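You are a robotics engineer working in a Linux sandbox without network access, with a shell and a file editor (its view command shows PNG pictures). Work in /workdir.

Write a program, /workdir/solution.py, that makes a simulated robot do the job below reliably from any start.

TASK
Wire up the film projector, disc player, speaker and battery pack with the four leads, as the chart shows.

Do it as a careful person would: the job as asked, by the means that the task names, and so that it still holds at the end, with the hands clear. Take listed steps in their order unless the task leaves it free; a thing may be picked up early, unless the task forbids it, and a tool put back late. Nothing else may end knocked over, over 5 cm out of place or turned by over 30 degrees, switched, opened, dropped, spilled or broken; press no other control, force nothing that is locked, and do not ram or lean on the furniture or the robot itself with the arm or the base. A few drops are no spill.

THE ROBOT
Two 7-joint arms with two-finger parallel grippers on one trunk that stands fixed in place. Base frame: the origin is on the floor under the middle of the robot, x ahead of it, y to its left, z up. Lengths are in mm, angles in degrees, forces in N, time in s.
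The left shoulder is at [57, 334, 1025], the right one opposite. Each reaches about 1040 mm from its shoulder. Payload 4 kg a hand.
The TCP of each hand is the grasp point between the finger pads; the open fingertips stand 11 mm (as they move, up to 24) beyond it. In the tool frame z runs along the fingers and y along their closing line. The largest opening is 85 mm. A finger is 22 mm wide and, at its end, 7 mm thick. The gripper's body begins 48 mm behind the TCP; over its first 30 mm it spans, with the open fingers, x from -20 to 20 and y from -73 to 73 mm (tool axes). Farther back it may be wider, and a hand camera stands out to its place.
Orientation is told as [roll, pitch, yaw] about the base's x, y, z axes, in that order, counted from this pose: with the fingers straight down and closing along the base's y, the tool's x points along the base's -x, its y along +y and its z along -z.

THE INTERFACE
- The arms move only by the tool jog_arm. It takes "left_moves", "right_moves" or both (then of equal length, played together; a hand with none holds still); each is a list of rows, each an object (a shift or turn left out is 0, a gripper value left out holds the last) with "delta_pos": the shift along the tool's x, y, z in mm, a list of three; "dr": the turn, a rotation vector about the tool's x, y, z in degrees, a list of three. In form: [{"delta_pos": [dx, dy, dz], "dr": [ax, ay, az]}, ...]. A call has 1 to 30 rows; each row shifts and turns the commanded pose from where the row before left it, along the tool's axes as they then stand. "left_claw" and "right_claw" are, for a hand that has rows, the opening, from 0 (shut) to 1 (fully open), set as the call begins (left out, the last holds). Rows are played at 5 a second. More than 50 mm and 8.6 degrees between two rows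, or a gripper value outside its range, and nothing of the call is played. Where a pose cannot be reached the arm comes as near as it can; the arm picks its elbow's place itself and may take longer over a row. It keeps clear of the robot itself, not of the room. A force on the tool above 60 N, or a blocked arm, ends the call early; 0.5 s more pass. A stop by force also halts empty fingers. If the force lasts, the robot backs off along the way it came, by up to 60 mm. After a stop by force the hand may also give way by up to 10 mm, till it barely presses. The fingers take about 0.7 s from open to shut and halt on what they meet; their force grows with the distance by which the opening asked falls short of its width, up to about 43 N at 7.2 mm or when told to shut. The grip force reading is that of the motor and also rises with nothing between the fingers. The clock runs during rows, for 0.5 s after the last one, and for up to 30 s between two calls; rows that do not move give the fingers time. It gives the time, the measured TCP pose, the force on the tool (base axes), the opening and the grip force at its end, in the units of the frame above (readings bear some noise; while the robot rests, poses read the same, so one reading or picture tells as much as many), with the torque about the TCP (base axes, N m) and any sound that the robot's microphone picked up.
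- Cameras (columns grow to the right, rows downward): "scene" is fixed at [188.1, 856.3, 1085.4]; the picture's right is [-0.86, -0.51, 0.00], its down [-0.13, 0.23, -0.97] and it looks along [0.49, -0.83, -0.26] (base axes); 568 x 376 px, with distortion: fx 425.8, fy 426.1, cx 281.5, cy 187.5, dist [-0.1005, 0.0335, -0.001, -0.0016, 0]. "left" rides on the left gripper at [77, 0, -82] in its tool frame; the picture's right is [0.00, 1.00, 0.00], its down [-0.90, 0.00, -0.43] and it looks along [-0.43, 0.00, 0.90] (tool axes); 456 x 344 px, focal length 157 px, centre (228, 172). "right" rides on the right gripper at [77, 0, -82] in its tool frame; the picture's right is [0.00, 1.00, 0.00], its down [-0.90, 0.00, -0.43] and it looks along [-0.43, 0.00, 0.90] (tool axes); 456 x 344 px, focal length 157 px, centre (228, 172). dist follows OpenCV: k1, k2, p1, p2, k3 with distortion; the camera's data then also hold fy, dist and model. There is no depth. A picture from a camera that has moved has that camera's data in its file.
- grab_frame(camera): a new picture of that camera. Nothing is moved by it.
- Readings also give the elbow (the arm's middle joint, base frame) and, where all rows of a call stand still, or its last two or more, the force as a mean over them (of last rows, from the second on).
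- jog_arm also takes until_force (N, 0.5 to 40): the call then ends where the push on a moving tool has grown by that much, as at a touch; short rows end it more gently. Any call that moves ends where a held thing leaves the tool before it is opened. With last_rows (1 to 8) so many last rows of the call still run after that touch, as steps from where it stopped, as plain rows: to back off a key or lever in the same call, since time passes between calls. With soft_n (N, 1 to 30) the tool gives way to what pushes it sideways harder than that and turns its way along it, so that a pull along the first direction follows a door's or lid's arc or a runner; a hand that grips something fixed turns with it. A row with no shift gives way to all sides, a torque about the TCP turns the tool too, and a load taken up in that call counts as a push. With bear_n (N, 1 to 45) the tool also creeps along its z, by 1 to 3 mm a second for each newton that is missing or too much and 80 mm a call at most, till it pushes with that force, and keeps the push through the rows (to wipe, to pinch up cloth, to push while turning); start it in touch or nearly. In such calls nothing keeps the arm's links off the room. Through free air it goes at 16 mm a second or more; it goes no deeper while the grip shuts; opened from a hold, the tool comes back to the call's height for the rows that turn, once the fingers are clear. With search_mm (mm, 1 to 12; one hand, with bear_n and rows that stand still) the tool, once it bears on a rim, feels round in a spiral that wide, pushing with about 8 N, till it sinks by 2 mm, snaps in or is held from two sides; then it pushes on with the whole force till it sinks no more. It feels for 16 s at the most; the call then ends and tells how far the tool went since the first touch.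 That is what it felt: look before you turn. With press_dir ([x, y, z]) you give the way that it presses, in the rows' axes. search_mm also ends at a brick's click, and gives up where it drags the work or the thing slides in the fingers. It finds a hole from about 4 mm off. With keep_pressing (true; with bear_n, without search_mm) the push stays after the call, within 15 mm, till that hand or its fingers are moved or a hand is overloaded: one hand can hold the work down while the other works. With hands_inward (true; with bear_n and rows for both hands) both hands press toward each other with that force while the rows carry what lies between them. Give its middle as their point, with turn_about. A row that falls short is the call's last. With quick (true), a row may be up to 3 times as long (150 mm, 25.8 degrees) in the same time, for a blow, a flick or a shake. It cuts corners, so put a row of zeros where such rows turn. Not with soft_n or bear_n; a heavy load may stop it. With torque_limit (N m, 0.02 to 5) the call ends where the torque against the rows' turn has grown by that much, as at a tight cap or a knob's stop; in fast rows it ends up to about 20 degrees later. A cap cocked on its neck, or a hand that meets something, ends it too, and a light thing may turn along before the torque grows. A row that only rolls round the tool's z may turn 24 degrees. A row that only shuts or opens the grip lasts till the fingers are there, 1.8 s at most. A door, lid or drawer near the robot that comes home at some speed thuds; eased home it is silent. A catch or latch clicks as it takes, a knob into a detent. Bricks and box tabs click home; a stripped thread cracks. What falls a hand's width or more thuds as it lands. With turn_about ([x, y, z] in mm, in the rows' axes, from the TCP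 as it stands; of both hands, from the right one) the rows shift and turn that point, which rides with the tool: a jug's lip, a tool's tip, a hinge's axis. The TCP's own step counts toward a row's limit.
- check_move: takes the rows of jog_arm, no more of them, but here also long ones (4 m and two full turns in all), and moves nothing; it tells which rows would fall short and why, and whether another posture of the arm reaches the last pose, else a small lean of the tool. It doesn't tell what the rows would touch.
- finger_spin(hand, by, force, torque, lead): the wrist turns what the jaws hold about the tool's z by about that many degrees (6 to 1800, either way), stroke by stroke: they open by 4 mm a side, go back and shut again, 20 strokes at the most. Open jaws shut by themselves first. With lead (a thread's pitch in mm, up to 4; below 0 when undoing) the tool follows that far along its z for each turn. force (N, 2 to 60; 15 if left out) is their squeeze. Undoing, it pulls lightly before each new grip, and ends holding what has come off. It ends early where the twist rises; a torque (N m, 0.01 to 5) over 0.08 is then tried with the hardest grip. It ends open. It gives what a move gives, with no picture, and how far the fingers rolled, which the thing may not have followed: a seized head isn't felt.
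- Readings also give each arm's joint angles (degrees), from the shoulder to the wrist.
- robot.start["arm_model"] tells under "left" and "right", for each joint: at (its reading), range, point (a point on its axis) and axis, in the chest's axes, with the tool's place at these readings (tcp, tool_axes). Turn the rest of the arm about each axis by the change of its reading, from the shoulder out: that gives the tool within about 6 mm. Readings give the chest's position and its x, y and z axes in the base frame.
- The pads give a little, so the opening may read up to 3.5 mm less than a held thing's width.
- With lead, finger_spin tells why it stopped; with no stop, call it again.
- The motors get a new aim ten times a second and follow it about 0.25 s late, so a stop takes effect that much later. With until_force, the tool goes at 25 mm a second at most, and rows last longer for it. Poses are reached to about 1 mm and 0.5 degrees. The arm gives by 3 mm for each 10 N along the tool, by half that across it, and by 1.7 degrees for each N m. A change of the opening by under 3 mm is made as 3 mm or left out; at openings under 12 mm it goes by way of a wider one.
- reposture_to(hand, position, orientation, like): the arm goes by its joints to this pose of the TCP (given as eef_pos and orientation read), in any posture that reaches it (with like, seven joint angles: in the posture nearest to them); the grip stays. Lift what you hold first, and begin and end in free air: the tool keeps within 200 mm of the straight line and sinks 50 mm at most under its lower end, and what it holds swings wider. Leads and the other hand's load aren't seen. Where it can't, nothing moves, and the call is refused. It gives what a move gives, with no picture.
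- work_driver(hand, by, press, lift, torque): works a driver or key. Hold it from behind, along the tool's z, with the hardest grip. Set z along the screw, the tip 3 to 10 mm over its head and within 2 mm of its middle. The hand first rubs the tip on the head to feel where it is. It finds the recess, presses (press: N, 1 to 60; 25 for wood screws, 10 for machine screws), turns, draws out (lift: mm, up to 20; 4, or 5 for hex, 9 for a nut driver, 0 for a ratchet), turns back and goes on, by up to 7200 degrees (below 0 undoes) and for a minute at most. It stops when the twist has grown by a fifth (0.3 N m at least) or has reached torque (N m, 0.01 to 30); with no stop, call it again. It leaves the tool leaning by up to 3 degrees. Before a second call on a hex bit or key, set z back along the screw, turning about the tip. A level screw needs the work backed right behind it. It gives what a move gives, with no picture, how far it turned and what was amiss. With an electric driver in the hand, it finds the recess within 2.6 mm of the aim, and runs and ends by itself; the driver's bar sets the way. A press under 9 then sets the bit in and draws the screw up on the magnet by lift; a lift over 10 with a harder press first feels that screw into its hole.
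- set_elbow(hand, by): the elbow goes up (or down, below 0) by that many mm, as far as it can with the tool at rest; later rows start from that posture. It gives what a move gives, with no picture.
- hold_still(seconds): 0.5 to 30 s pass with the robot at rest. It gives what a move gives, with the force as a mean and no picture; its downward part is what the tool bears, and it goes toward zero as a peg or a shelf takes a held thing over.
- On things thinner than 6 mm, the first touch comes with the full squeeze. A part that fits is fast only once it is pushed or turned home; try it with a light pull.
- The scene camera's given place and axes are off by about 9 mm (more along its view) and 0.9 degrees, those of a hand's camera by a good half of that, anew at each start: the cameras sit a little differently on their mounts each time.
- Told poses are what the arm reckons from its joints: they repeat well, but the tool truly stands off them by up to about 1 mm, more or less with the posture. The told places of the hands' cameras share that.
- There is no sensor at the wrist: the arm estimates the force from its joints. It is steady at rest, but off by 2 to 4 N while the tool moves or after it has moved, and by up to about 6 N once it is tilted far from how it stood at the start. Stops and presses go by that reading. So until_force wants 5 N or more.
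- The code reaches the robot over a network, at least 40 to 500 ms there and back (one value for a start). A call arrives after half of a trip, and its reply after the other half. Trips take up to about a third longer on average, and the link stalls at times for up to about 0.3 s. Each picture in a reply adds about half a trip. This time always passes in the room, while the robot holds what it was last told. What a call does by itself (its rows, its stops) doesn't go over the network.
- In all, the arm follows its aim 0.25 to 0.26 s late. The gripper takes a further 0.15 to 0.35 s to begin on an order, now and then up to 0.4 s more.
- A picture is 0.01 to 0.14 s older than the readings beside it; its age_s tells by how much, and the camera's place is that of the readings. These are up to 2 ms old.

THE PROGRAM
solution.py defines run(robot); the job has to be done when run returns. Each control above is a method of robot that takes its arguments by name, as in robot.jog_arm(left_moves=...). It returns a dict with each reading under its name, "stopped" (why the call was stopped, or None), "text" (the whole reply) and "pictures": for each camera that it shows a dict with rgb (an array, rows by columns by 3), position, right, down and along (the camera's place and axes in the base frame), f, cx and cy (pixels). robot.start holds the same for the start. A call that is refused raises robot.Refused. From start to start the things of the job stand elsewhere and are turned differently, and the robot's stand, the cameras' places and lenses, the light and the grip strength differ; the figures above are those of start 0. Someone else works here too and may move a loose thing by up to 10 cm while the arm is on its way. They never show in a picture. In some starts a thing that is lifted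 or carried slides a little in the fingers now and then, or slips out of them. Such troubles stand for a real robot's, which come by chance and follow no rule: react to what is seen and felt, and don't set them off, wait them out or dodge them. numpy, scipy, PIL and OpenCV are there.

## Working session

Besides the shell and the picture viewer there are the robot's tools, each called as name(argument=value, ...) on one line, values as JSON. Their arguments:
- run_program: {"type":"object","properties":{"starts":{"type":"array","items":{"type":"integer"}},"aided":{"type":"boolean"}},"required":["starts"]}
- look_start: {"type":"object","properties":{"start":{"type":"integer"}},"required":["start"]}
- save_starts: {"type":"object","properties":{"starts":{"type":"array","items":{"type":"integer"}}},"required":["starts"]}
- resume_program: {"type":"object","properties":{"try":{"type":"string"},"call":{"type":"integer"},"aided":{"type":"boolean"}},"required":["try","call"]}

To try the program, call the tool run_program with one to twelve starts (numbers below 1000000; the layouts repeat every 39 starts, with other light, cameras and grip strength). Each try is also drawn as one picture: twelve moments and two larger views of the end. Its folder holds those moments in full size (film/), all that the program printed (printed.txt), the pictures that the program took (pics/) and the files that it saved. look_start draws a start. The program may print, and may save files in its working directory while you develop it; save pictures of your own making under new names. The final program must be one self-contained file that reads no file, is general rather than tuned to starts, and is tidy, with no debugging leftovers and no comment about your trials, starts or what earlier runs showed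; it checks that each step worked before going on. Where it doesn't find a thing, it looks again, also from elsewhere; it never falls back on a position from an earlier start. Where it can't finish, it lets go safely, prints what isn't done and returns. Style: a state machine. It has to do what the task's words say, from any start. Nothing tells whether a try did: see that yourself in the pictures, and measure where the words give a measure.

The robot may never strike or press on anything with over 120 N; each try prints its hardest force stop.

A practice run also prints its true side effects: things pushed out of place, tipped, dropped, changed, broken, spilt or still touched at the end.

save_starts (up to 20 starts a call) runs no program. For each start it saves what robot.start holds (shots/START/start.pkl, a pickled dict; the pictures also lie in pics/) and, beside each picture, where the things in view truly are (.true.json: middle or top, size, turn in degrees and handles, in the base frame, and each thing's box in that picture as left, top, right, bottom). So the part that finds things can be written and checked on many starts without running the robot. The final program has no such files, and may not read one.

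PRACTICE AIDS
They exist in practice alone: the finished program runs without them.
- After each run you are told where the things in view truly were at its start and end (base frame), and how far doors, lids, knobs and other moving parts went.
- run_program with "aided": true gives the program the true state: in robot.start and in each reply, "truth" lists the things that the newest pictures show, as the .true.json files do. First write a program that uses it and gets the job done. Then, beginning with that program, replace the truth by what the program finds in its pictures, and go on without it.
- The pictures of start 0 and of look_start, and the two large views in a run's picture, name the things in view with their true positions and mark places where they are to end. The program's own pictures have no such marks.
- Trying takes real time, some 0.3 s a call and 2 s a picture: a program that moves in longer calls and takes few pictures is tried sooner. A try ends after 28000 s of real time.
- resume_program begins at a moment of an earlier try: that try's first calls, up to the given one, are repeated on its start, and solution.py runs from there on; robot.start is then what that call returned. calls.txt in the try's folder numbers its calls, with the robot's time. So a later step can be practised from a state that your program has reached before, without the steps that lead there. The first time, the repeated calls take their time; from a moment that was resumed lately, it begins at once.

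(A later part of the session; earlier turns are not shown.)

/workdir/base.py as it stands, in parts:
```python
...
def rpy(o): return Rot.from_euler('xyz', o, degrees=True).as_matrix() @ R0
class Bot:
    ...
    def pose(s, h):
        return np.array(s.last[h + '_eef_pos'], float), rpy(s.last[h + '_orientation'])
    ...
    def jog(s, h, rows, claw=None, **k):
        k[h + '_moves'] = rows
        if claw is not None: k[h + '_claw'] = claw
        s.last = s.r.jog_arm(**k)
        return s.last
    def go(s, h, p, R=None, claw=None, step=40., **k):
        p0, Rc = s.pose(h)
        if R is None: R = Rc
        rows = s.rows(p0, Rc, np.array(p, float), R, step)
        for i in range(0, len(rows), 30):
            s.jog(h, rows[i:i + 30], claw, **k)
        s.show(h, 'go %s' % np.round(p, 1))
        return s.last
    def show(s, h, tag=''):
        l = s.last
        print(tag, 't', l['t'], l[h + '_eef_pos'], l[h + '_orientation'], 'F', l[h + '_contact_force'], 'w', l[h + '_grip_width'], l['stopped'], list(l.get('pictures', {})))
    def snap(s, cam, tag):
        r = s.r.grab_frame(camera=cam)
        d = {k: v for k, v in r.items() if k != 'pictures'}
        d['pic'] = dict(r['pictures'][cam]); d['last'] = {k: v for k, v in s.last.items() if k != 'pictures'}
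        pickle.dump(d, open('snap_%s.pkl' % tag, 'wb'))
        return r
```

run_program(starts=[0], aided=true)

```text
start 0: the program ran to its end; ended at 27 s after 29 calls; force stops 0; side effects: none; picture: runs/003_start0/film.png
truly, at the start (base frame, mm): white lead middle [457.0, 356.0, 738.0]; white plug middle [537.0, 439.0, 745.0], turned -81.0 degrees; white plug middle [560.0, 301.0, 745.0], turned -81.0 degrees; blue lead middle [546.0, 33.0, 742.0]; blue plug middle [654.0, 166.0, 746.0], turned -91.0 degrees; blue plug middle [648.0, -104.0, 746.0], turned -91.0 degrees; red lead middle [589.0, 18.0, 742.0]; red plug middle [686.0, 26.0, 746.0], turned -113.0 degrees; red plug middle [651.0, -57.0, 746.0], turned -113.0 degrees; green lead middle [558.0, -234.0, 742.0]; green plug middle [654.0, -197.0, 745.0], turned -98.0 degrees; green plug middle [640.0, -296.0, 745.0], turned -98.0 degrees
truly, at the end (base frame, mm): white lead middle [457.0, 356.0, 738.0]; white plug middle [537.0, 439.0, 745.0], turned -81.0 degrees; white plug middle [560.0, 301.0, 745.0], turned -81.0 degrees; blue lead middle [546.0, 33.0, 742.0]; blue plug middle [654.0, 166.0, 746.0], turned -91.0 degrees; blue plug middle [648.0, -104.0, 746.0], turned -91.0 degrees; red lead middle [589.0, 18.0, 742.0]; red plug middle [686.0, 26.0, 746.0], turned -113.0 degrees; red plug middle [651.0, -57.0, 746.0], turned -113.0 degrees; green lead middle [558.0, -234.0, 742.0]; green plug middle [654.0, -197.0, 745.0], turned -98.0 degrees; green plug middle [640.0, -296.0, 745.0], turned -98.0 degrees; battery pack middle [810.0, 180.0, 788.0], turned -90.0 degrees; film projector middle [821.0, -45.0, 788.0], turned -90.0 degrees; disc player middle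 [795.0, 369.0, 774.0], turned -90.0 degrees
ot_top_z': [740.0, 752.0]}, {'name': 'red plug', 'centre': [651.0, -57.0, 746.0], 'size': [12.0, 12.0, 48.0], 'yaw': -113.0, 'tilt': 90, 'foot_top_z': [740.0, 752.0]}, {'name': 'green lead', 'centre': [558.0, -234.0, 742.0], 'corners': [[519.0, -270.0, 742.0], [617.0, -292.0, 745.0], [630.0, -193.0, 745.0], [527.0, -193.0, 742.0]], 'top_z': 745.0}, {'name': 'green plug', 'centre': [654.0, -197.0, 745.0], 'size': [11.0, 11.0, 52.0], 'yaw': -98.0, 'tilt': 90, 'foot_top_z': [740.0, 751.0]}, {'name': 'green plug', 'centre': [640.0, -296.0, 745.0], 'size': [11.0, 11.0, 52.0], 'yaw': -98.0, 'tilt': 90, 'foot_top_z': [740.0, 751.0]}, {'name': 'disc player', 'centre': [795.0, 369.0, 774.0], 'size': [190.0, 160.0, 68.0], 'yaw': -90.0, 'tilt': 0, 'foot_top_z': [740.0, 808.0]}, {'name': 'battery pack', 'centre': [810.0, 180.0, 788.0], 'size': [130.0, 160.0, 95.0], 'yaw': -90.0, 'tilt': 0, 'foot_top_z': [740.0, 835.0]}, {'name': 'film projector', 'centre': [821.0, -45.0, 788.0], 'size': [260.0, 182.0, 95.0], 'yaw': -90.0, 'tilt': 0, 'foot_top_z': [740.0, 835.0]}]
1.3717758655548096
go [560 301 775] t 3.3 [559.5, 301.3, 775.2] [0.1, 0.0, 8.9] F [0.0, -1.9, 0.0] w 85.2 None []
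go [537 439 775] t 5.2 [537.0, 438.6, 775.3] [-0.1, 0.0, 8.8] F [-2.9, -3.9, 2.3] w 85.2 None []
go [537 439 810] t 6.3 [536.7, 440.1, 809.1] [0.1, 0.0, 9.4] F [-0.4, -1.0, -1.8] w 85.2 None []
go [680 420 800] t 8.5 [679.8, 420.1, 800.5] [-0.2, -20.1, -0.1] F [0.5, -2.2, 0.5] w 85.2 None []
go [680 320 800] t 10.1 [679.7, 319.3, 800.0] [0.2, -19.8, -0.2] F [0.0, 0.6, 0.6] w 85.2 None []
go [680 210 800] t 11.7 [681.0, 210.3, 800.0] [0.1, -20.2, 0.2] F [-1.1, -1.3, -0.5] w 85.2 None []
go [680 150 800] t 13.2 [679.6, 149.9, 800.0] [0.0, -20.1, 0.2] F [-1.1, 0.3, -0.2] w 85.2 None []
go [680  30 800] t 15.4 [680.9, 29.8, 800.9] [-0.3, -19.9, -0.1] F [-2.8, -2.1, -0.7] w 85.2 None []
go [680 -40 800] t 16.8 [679.5, -39.6, 799.8] [0.4, -19.9, 0.0] F [-0.1, 0.2, 0.1] w 85.2 None []
go [ 680 -100  800] t 18.2 [679.4, -100.4, 800.4] [-0.2, -20.1, -0.2] F [-1.3, -1.2, 0.8] w 85.2 None []
go [ 654 -104  800] t 20.1 [655.2, -103.3, 799.7] [-0.1, -1.3, -0.2] F [-0.1, 0.3, 2.9] w 85.2 None []
go [ 654 -104  775] t 21.1 [652.8, -102.7, 775.4] [-0.1, -0.3, 0.4] F [-0.4, -1.1, 0.6] w 85.2 None []
go [ 654 -197  775] t 22.9 [653.0, -102.8, 774.7] [-0.1, -0.3, 0.4] F [0.0, -0.4, 1.1] w 85.2 None []
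go [554 100 900] t 26.4 [554.2, 98.9, 899.0] [0.0, -0.1, -0.1] F [1.7, -1.2, 0.6] w 85.2 None []
18.611855030059814
```

```bash
cd /workdir; ls runs/003_start0 runs/003_start0/*/; head -c 2500 runs/003_start0/printed.txt; cat runs/003_start0/calls.txt | cut -c1-200 | head -30
```

```text
runs/003_start0:
calls.txt
film
film.png
pics
printed.txt
snap_a.pkl
snap_b.pkl
snap_bs.pkl
snap_c.pkl
snap_d0.pkl
snap_d1.pkl
snap_d2.pkl
snap_d3.pkl
snap_d4.pkl
snap_d5.pkl
snap_d6.pkl
snap_ds.pkl
snap_e.pkl
snap_f.pkl
solution.py

runs/003_start0/film/:
00_0s.png
01_4s.png
02_4s.png
03_10s.png
04_10s.png
05_15s.png
06_15s.png
07_19s.png
08_19s.png
09_26s.png
10_26s.png
11_27s.png

runs/003_start0/pics/:
000_left.json
000_left.png
000_right.json
000_right.png
000_scene.json
000_scene.png
002_left.json
002_left.png
004_left.json
004_left.png
005_scene.json
005_scene.png
007_left.json
007_left.png
010_left.json
010_left.png
013_left.json
013_left.png
015_left.json
015_left.png
017_left.json
017_left.png
020_left.json
020_left.png
022_left.json
022_left.png
024_left.json
024_left.png
025_scene.json
025_scene.png
028_left.json
028_left.png
030_left.json
030_left.png
/workdir/runs/003_start0
go [560 300 900] t 1.6 [560.1, 299.3, 899.3] [0.0, 0.1, 0.0] F [1.0, -1.5, 0.3] w 85.2 None []
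t: 1.6
left_eef_pos: [560.1, 299.3, 899.3]
left_orientation: [0.0, 0.1, 0.0]
left_contact_force: [1.0, -1.5, 0.3]
left_torque: [0.06, 0.15, -0.03]
left_grip_width: 85.2
left_gripper_force: 0.0
left_joint angles: [-26.4, 45.4, -54.0, 86.6, 38.4, 67.9, 145.8]
left_elbow: [322.0, 469.1, 1323.9]
right_eef_pos: [433.6, -152.8, 1087.3]
right_orientation: [0.0, 0.0, 0.0]
right_contact_force: [-0.7, 0.0, 0.3]
right_torque: [-0.02, -0.2, 0.16]
right_grip_width: 85.2
right_gripper_force: 0.0
right_joint angles: [-3.6, 18.1, -40.5, 81.7, 11.7, 84.4, 143.4]
right_elbow: [186.0, -345.0, 1426.2]
left joints allow a turn about the tool's z of: [50.0, -360.0]
chest position: [0.1, -0.1, 1024.7]
chest axes: [[1.0, 0.0, 0.0], [0.0, 1.0, 0.0], [0.0, 0.0, 1.0]]
0.8719282150268555
taken
[{'name': 'white lead', 'centre': [457.0, 356.0, 738.0], 'corners': [[419.0, 401.0, 733.0], [444.0, 291.0, 738.0], [539.0, 298.0, 745.0], [517.0, 436.0, 744.0]], 'top_z': 745.0}, {'name': 'white plug', 'centre': [537.0, 439.0, 745.0], 'size': [13.0, 9.0, 44.0], 'yaw': -81.0, 'tilt': 90, 'foot_top_z': [740.0, 749.0]}, {'name': 'white plug', 'centre': [560.0, 301.0, 745.0], 'size': [17.0, 10.0, 47.0], 'yaw': -81.0, 'tilt': 90, 'foot_top_z': [740.0, 750.0]}, {'name': 'blue lead', 'centre': [546.0, 33.0, 742.0], 'corners': [[532.0, 159.0, 742.0], [537.0, -96.0, 742.0], [627.0, -104.0, 746.0], [632.0, 166.0, 746.0]], 'top_z': 746.0}, {'name': 'blue plug', 'centre': [654.0, 166.0, 746.0], 'size': [21.0, 12.0, 47.0], 'yaw': -91.0, 'tilt': 90, 'foot_top_z': [740.0, 752.0]}, {'name': 'blue plug', 'centre': [648.0, -104.0, 746.0], 'size': [21.0, 12.0, 47.0], 'yaw': -91.0, 'tilt': 90, 'foot_top_z': [740.0, 752.0]}, {'name': 'red lead', 'centre': [589.0, 18.0, 742.0], 'corners': [[547.0, 0.0, 742.0], [631.0, -48.0, 746.0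], [666.0, 35.0, 746.0], [562.0, 59.0, 742.0]], 'top_z': 746.0}, {'name': 'red plug', 'centre': [686.0, 26.0, 746.0], 'size': [12.0, 12.0, 48.0], 'yaw': -113.0, 'tilt': 90, 'foot_top_z': [740.0, 752.0]}, {'name': 'red plug', 'centre': [651.0, -57.0, 746.0], 'size': [12.0, 12.0, 48.0], 'yaw': -113.0, 'tilt': 90, 'foot_top_z': [740.0, 752.0]}, {'name': 'green lead', 'centre': [558.0, -234.0, 742.0], 'corners': [[519.0, -270.0, 742.0], [617.0, -292.0, 745.0], [630.0, -193.0, 745.0], [527.0, -193.0, 742.0]], 'top_z': 745.0}, {'name': 'green plug', 'centre': [654.0, -197.0, 7451 1.6 s jog_arm
2 1.8 s grab_frame
3 3.3 s jog_arm
4 3.4 s grab_frame
5 3.7 s grab_frame
6 5.2 s jog_arm
7 5.3 s grab_frame
8 6.3 s jog_arm
9 8.5 s jog_arm
10 8.6 s grab_frame
11 10.1 s jog_arm
12 10.2 s grab_frame
13 11.7 s jog_arm
14 11.9 s grab_frame
15 13.2 s jog_arm
16 13.3 s grab_frame
17 15.4 s jog_arm
18 15.5 s grab_frame
19 16.8 s jog_arm
20 16.9 s grab_frame
21 18.2 s jog_arm
22 18.4 s grab_frame
23 18.6 s grab_frame
24 20.1 s jog_arm
25 21.1 s jog_arm
26 21.2 s grab_frame
27 22.9 s jog_arm
28 23.1 s grab_frame
29 26.4 s jog_arm
```

View /workdir/runs/003_start0/film.png

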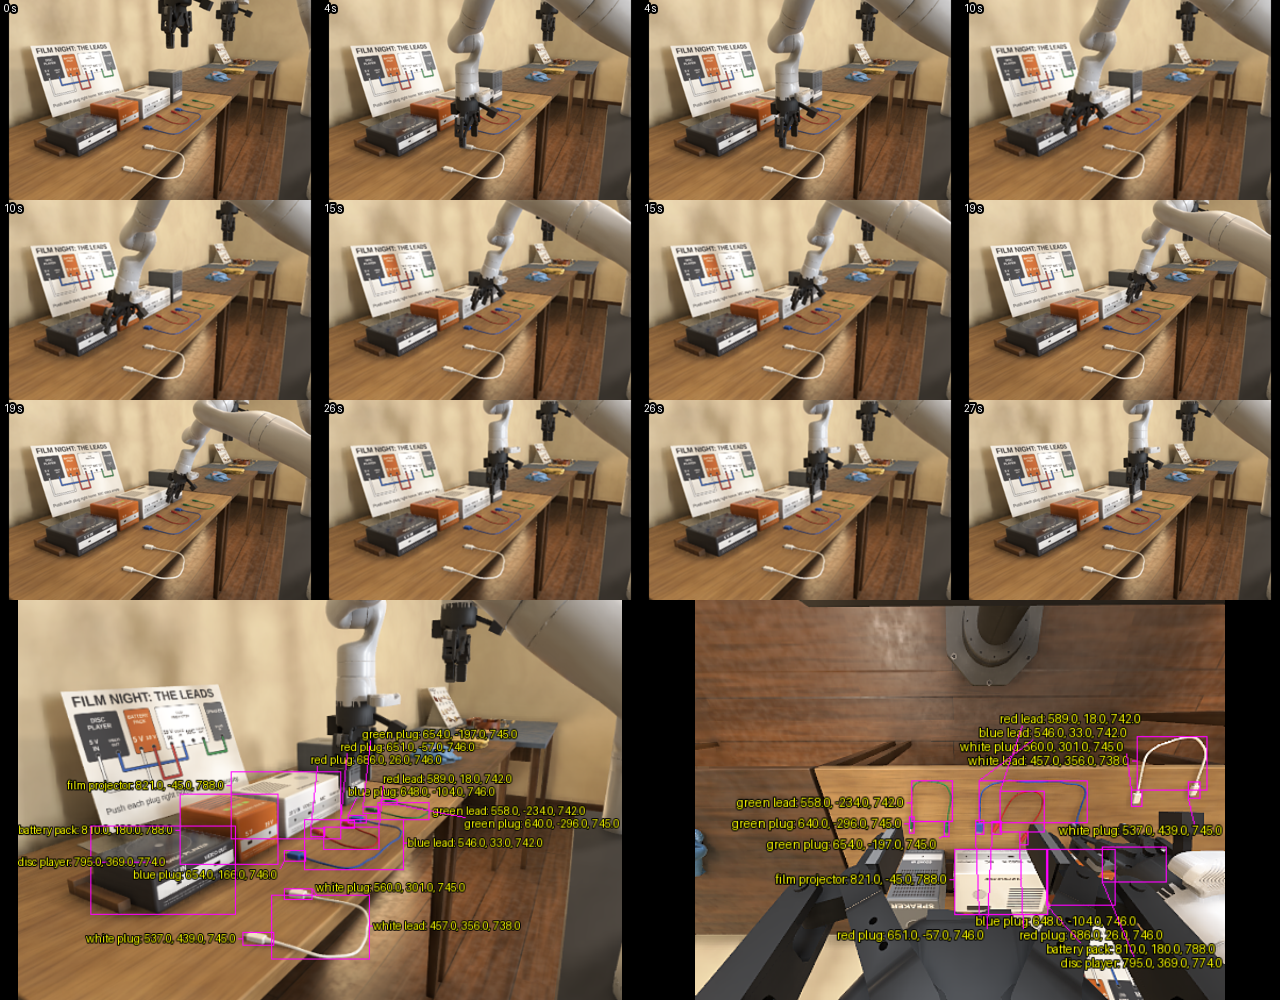

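```bash
cd /workdir; cat > mont.py <<'EOF'
import sys, pickle, cv2, numpy as np, glob
def load(run, tag):
    return pickle.load(open(glob.glob(f'/workdir/runs/{run}*/snap_{tag}.pkl')[0],'rb'))
def mont(ims, out, cols=3, labels=None):
    h=max(i.shape[0] for i in ims); w=max(i.shape[1] for i in ims)
    rows=(len(ims)+cols-1)//cols
    M=np.zeros((rows*h,cols*w,3),np.uint8)
    for k,i in enumerate(ims):
        i=np.ascontiguousarray(i)
        if i.ndim==2: i=np.dstack([i]*3)
        if labels: cv2.putText(i,str(labels[k]),(3,14),0,0.5,(255,255,0),1)
        M[(k//cols)*h:(k//cols)*h+i.shape[0],(k%cols)*w:(k%cols)*w+i.shape[1]]=i
    cv2.imwrite(out,M[...,::-1])
if __name__=='__main__':
    run=sys.argv[1]; sc=float(sys.argv[2]); cols=int(sys.argv[3]); crop=eval(sys.argv[4]); tags=sys.argv[5:]
    ims=[]
    for t in tags:
        im=load(run,t)['pic']['rgb']
        if crop: im=im[crop[1]:crop[3],crop[0]:crop[2]]
        ims.append(cv2.resize(im[::-1,::-1],None,fx=sc,fy=sc,interpolation=cv2.INTER_CUBIC))
    mont(ims,'/workdir/tmp/m.png',cols,tags)
EOF
python3 mont.py 003 1.2 3 None a b c d0 d1 d2 d4 d5 d6
```

```text
(no output)
```

View /workdir/tmp/m.png

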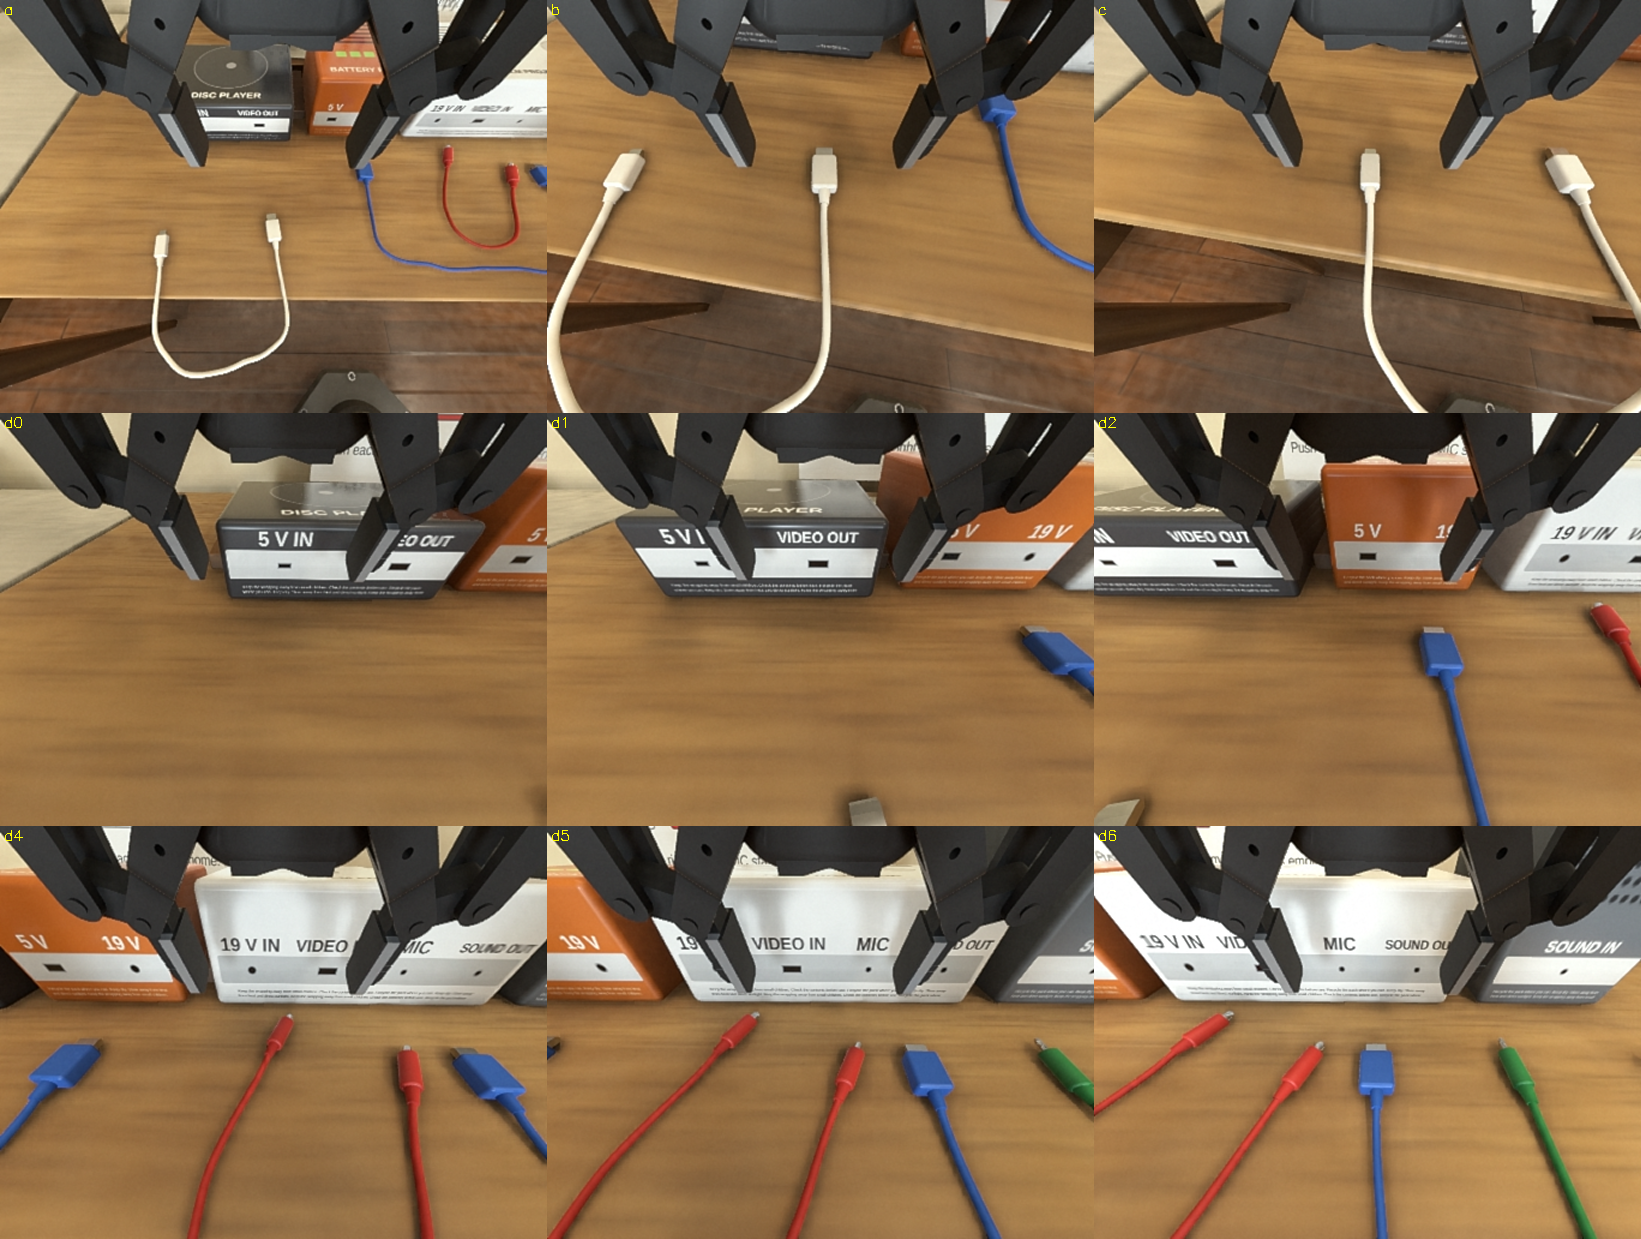

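```bash
cd /workdir; cat > geo.py <<'EOF'
import numpy as np, cv2
from mont import *
def proj(pic,P):
    d=np.asarray(P,float)-pic['position']; z=d@pic['along']
    return np.stack([pic['cx']+pic['f']*(d@pic['right'])/z, pic['cy']+pic['f']*(d@pic['down'])/z],-1)
def ray(pic,uv):
    uv=np.asarray(uv,float)
    return pic['along']+((uv[...,0:1]-pic['cx'])*pic['right']+(uv[...,1:2]-pic['cy'])*pic['down'])/pic['f']
def rect(pic,o,u,v,ur,vr,res,off=0):
    a=np.arange(ur[0],ur[1],res); b=np.arange(vr[0],vr[1],res)
    P=np.array(o,float)+a[None,:,None]*np.array(u,float)+b[:,None,None]*np.array(v,float)
    q=(proj(pic,P)+off).astype(np.float32)
    return cv2.remap(pic['rgb'],q[...,0],q[...,1],cv2.INTER_CUBIC)
EOF
python3 -c "
from geo import *
ims=[]
for t,x,y in [('d0',715,369),('d1',715,369),('d2',730,180),('d3',730,180),('d4',730,-45),('d5',730,-45),('d6',730,-45),('d6',730,-265)]:
    im=rect(load('003',t)['pic'],[x,y,740],[0,-1,0],[0,0,-1],(-140,140),(-100,10),1/3)
    for k in range(-140,140,10): cv2.line(im,((k+140)*3,300),((k+140)*3,306 if k%50 else 320),(255,255,0))
    for k in range(0,110,10): cv2.line(im,(0,k*3),(8,k*3),(255,255,0))
    ims.append(im)
mont(ims,'tmp/m.png',2)
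ims=[]
for t,c,yaw in [('b',[560,301,745],9),('c',[537,439,745],9),('e',[648,-104,746],-1),('e',[651,-57,746],-23),('d6',[654,-197,745],-8),('d6',[648,-104,746],-1),('d4',[651,-57,746],-23),('d4',[686,26,746],-23)]:
    a=np.radians(yaw); f=np.array([np.cos(a),np.sin(a),0]); l=np.array([-np.sin(a),np.cos(a),0])
    im=rect(load('003',t)['pic'],c,-l,-f,(-20,20),(-35,35),1/5)
    for k in range(0,70,5): cv2.line(im,(0,k*5),(8 if k!=35 else 20,k*5),(255,255,0))
    ims.append(im)
mont(ims,'tmp/m2.png',8)
"
```

```text
(no output)
```

View /workdir/tmp/m.png

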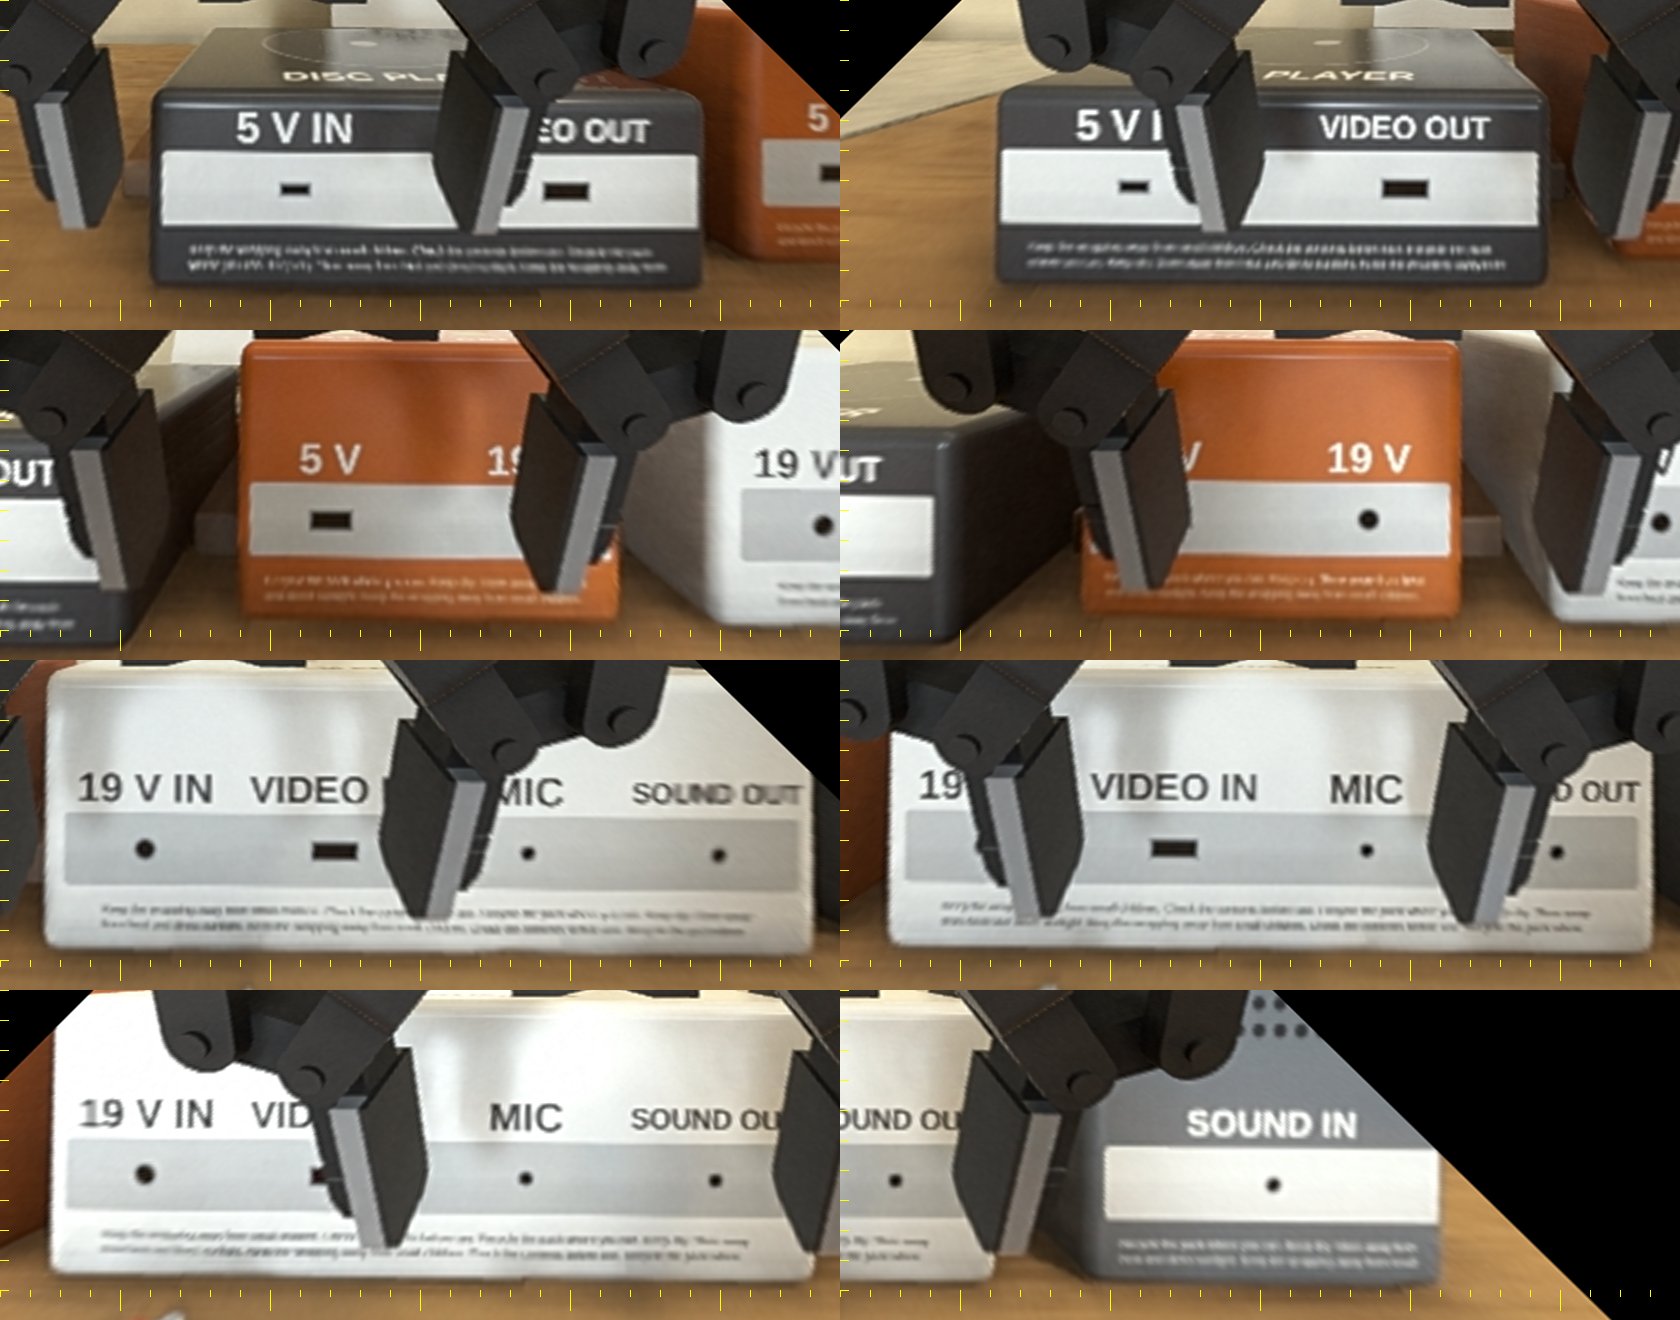

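View /workdir/tmp/m2.png

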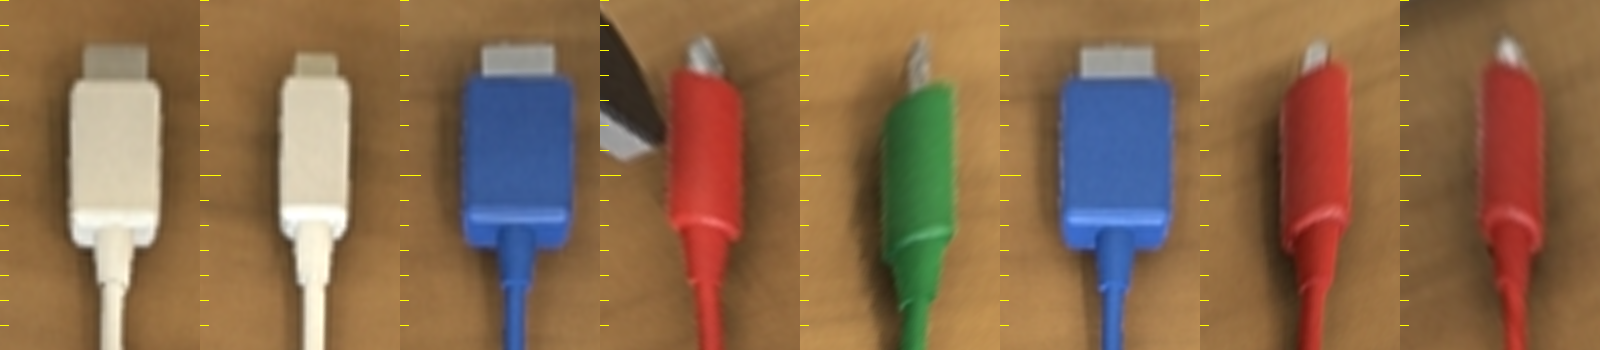

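```bash
cd /workdir; cat >> base.py <<'EOF'
def tr(r, name):
    return [(t['centre'], t['yaw'], t['tilt']) for t in r.get('truth', []) if t['name'] == name]
def extra(r):
    return [l for l in r['text'].split('\n') if not l.startswith(('left_', 'right_', 'chest', 't:'))], {k: v for k, v in r.items() if not k.startswith(('left_', 'right_', 'chest', 't', 'pict'))}
STILL = [{'delta_pos': [0, 0, 0]}]
EOF
cat > exp2.py <<'EOF'
def run(robot):
    b = Bot(robot)
    h = 'left'
    th = 20
    b.go('right', [600, -20, 900], rpy([60, 0, 0]), claw=0.3)
    b.go(h, [600, 200, 850], rpy([0, 0, 0]), claw=0.0)
    b.snap('right', 'side0')
    c = np.array([560, 301, 745.]); yaw = 9
    f = np.array([np.cos(np.radians(yaw)), np.sin(np.radians(yaw)), 0])
    R = rpy([0, -th, yaw])
    g = c - 4 * f
    b.go(h, g + [0, 0, 60], R, claw=0.45); b.snap(h, 'pre')
    b.go(h, g + [0, 0, 32], R)
    b.go(h, g + [0, 0, 10], R, until_force=6); print(extra(b.last))
    b.snap('right', 'side1'); b.snap(h, 'down')
    p, _ = b.pose(h)
    b.go(h, p + [0, 0, 3.5], R)
    b.jog(h, STILL * 3, claw=0.0); b.show(h, 'closed'); print(b.last[h + '_gripper_force'], extra(b.last))
    r = b.snap(h, 'grip'); print(tr(r, 'white plug')); b.snap('right', 'side2')
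    pg, _ = b.pose(h)
    b.go(h, pg + [0, 0, 40], R)
    r = b.snap(h, 'lift'); print(tr(r, 'white plug'))
    R = rpy([0, -th, 0])
    b.go(h, [730 - 45, 213, pg[2] + 29], R)
    b.go(h, [730 - 45, 213, pg[2] + 29], R)
    r = b.snap(h, 'front'); print(tr(r, 'white plug')); b.snap('right', 'side3')
    b.go(h, [730 - 20, 213, pg[2] + 29], R, until_force=6); print(extra(b.last))
    r = b.snap(h, 'touch'); print(tr(r, 'white plug')); b.snap('right', 'side4')
    d = b.pose(h)[1].T @ [1, 0, 0]
    b.jog(h, STILL * 5, bear_n=25, search_mm=4, press_dir=d.tolist()); b.show(h, 'search'); print(extra(b.last))
    r = b.snap(h, 'in'); print(tr(r, 'white plug')); b.snap('right', 'side5')
    b.jog(h, STILL * 3, claw=0.45); b.show(h, 'open')
    p, _ = b.pose(h)
    b.go(h, p + [-20, 0, 50], R)
    r = b.snap(h, 'after'); print(tr(r, 'white plug')); b.snap('right', 'side6')
    b.go(h, [600, 300, 900], rpy([0, 0, 0]), claw=1)
    r = b.snap(h, 'over'); print(tr(r, 'white plug'))
EOF
cat base.py exp2.py > solution.py
```

```text
(no output)
```

run_program(starts=[0], aided=true)

```text
start 0: the program ran to its end; ended at 32 s after 31 calls; force stops 0; side effects: none; picture: runs/004_start0/film.png
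truly, at the start (base frame, mm): white lead middle [457.0, 356.0, 738.0]; white plug middle [537.0, 439.0, 745.0], turned -81.0 degrees; white plug middle [560.0, 301.0, 745.0], turned -81.0 degrees; blue lead middle [546.0, 33.0, 742.0]; blue plug middle [654.0, 166.0, 746.0], turned -91.0 degrees; blue plug middle [648.0, -104.0, 746.0], turned -91.0 degrees; red lead middle [589.0, 18.0, 742.0]; red plug middle [686.0, 26.0, 746.0], turned -113.0 degrees; red plug middle [651.0, -57.0, 746.0], turned -113.0 degrees; green lead middle [558.0, -234.0, 742.0]; green plug middle [654.0, -197.0, 745.0], turned -98.0 degrees; green plug middle [640.0, -296.0, 745.0], turned -98.0 degrees
truly, at the end (base frame, mm): white lead middle [575.0, 278.0, 754.0]; white plug middle [545.0, 430.0, 744.0], turned -16.0 degrees; white plug middle [716.0, 213.0, 777.0], turned -90.0 degrees; blue lead middle [546.0, 33.0, 742.0]; blue plug middle [654.0, 166.0, 746.0], turned -91.0 degrees; blue plug middle [648.0, -104.0, 746.0], turned -91.0 degrees; red lead middle [589.0, 18.0, 742.0]; red plug middle [686.0, 26.0, 746.0], turned -113.0 degrees; red plug middle [651.0, -57.0, 746.0], turned -113.0 degrees; green lead middle [558.0, -234.0, 742.0]; green plug middle [654.0, -197.0, 745.0], turned -98.0 degrees; green plug middle [640.0, -296.0, 745.0], turned -98.0 degrees; film projector middle [821.0, -45.0, 788.0], turned -90.0 degrees; disc player middle [795.0, 369.0, 774.0], turned -90.0 degrees; battery pack middle [811.0, 180.0, 788.0], turned -90.0 degrees; speaker middle [810.0, -265.0, 825.0], turned -90.0 degrees
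.  213.  797.3] t 18.4 [685.3, 213.5, 798.7] [-0.2, -20.3, 0.0] F [-1.5, -1.1, -0.1] w 16.8 None []
[([543.0, 431.0, 744.0], -25.0, 90), ([689.0, 213.0, 775.0], -90.0, 90)]
go [710.  213.  797.3] t 20.7 [703.4, 212.9, 798.6] [-0.1, -20.0, -0.1] F [-0.5, 0.0, 2.5] w 16.8 stopped in row 1 (left hand): the force on the tool changed by as much as was asked; the commanded pose now lies on the row's line, as far along as the tool got []
(["left joints allow a turn about the tool's z of: [50.0, -360.0]", "stopped in row 1 (left hand): the force on the tool changed by as much as was asked; the commanded pose now lies on the row's line, as far along as the tool got"], {'stopped': "stopped in row 1 (left hand): the force on the tool changed by as much as was asked; the commanded pose now lies on the row's line, as far along as the tool got", "left joints allow a turn about the tool's z of": [50.0, -360.0], 'stopped in row 1 (left hand)': "the force on the tool changed by as much as was asked; the commanded pose now lies on the row's line, as far along as the tool got"})
[([545.0, 430.0, 744.0], -19.0, 90), ([707.0, 213.0, 775.0], -90.0, 92)]
search t 26.4 [714.9, 213.0, 801.2] [0.4, -12.6, -0.2] F [-2.2, -0.9, -0.2] w 16.8 stopped in row 5 (left hand): it sank and bears again, or is held from two sides; the commanded pose is now the measured one []
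(["left joints allow a turn about the tool's z of: [40.0, -360.0]", 'the left tool went since the first touch: [10.1, -0.1, 2.5]', 'heard: snap', 'stopped in row 5 (left hand): it sank and bears again, or is held from two sides; the commanded pose is now the measured one'], {'stopped': 'stopped in row 5 (left hand): it sank and bears again, or is held from two sides; the commanded pose is now the measured one', "left joints allow a turn about the tool's z of": [40.0, -360.0], 'heard': 'snap', 'stopped in row 5 (left hand)': 'it sank and bears again, or is held from two sides; the commanded pose is now the measured one'})
[([545.0, 430.0, 744.0], -16.0, 90), ([716.0, 213.0, 777.0], -90.0, 86)]
open t 28.7 [714.8, 213.1, 801.0] [0.4, -12.7, -0.2] F [-2.7, -1.1, 0.2] w 38.8 None []
go [694.8 213.1 851. ] t 29.8 [695.5, 212.8, 850.5] [0.0, -19.8, -0.2] F [0.0, -0.7, 1.4] w 38.8 None []
[([545.0, 430.0, 744.0], -16.0, 90), ([716.0, 213.0, 777.0], -90.0, 86)]
go [600 300 900] t 32.2 [599.7, 300.0, 900.7] [0.0, -0.2, 0.1] F [2.2, -3.5, -1.4] w 85.2 None []
[([545.0, 430.0, 744.0], -16.0, 90), ([716.0, 213.0, 777.0], -90.0, 86)]
```

```bash
cd /workdir; head -14 runs/004_start0/printed.txt | cut -c1-330; python3 mont.py 004 1.2 3 None side0 side2 side4 side5 down grip front in over
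```

```text
go [600 -20 900] t 2.6 [600.1, -19.7, 899.3] [60.0, 0.0, 0.2] F [-2.6, 1.3, 0.4] w 26.0 None []
go [600 200 850] t 5.5 [599.6, 200.9, 850.5] [-0.2, -0.2, 0.2] F [-1.0, -3.4, 1.0] w 0.0 None []
go [556.  300.4 805. ] t 7.9 [556.9, 299.7, 804.5] [0.0, -19.6, 8.6] F [-0.9, -1.2, 0.7] w 38.0 None []
go [556.  300.4 777. ] t 9.8 [556.1, 300.4, 777.2] [0.2, -20.1, 9.0] F [-2.5, -0.3, -0.4] w 38.0 None []
go [556.  300.4 755. ] t 11.3 [555.7, 300.5, 765.3] [0.2, -20.1, 9.0] F [0.9, -0.9, 2.2] w 38.0 stopped in row 1 (left hand): the force on the tool changed by as much as was asked; the commanded pose now lies on the row's line, as far along as the tool got []
(["left joints allow a turn about the tool's z of: [90.0, -360.0]", "stopped in row 1 (left hand): the force on the tool changed by as much as was asked; the commanded pose now lies on the row's line, as far along as the tool got"], {'stopped': "stopped in row 1 (left hand): the force on the tool changed by as much as was asked;
go [555.7 300.5 768.8] t 12.6 [556.0, 301.1, 768.4] [0.3, -20.1, 9.0] F [0.1, -1.4, -1.7] w 38.0 None []
closed t 14.4 [556.1, 300.9, 768.3] [0.2, -20.1, 9.0] F [0.0, -1.2, -1.6] w 16.8 None []
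42.5 (["left joints allow a turn about the tool's z of: [90.0, -360.0]"], {'stopped': None, "left joints allow a turn about the tool's z of": [90.0, -360.0]})
[([537.0, 439.0, 745.0], -81.0, 90), ([560.0, 302.0, 745.0], -81.0, 90)]
go [556.1 300.9 808.3] t 15.9 [555.6, 300.5, 809.1] [-0.4, -19.9, 9.3] F [-1.1, -3.0, -0.3] w 16.8 None []
[([537.0, 439.0, 745.0], -81.0, 90), ([559.0, 301.0, 785.0], -81.0, 90)]
go [685.  213.  797.3] t 17.6 [685.0, 212.4, 795.6] [0.4, -19.8, -0.2] F [-1.0, 0.1, -0.4] w 16.8 None []
go [685.  213.  797.3] t 18.4 [685.3, 213.5, 798.7] [-0.2, -20.3, 0.0] F [-1.5, -1.1, -0.1] w 16.8 None []
```

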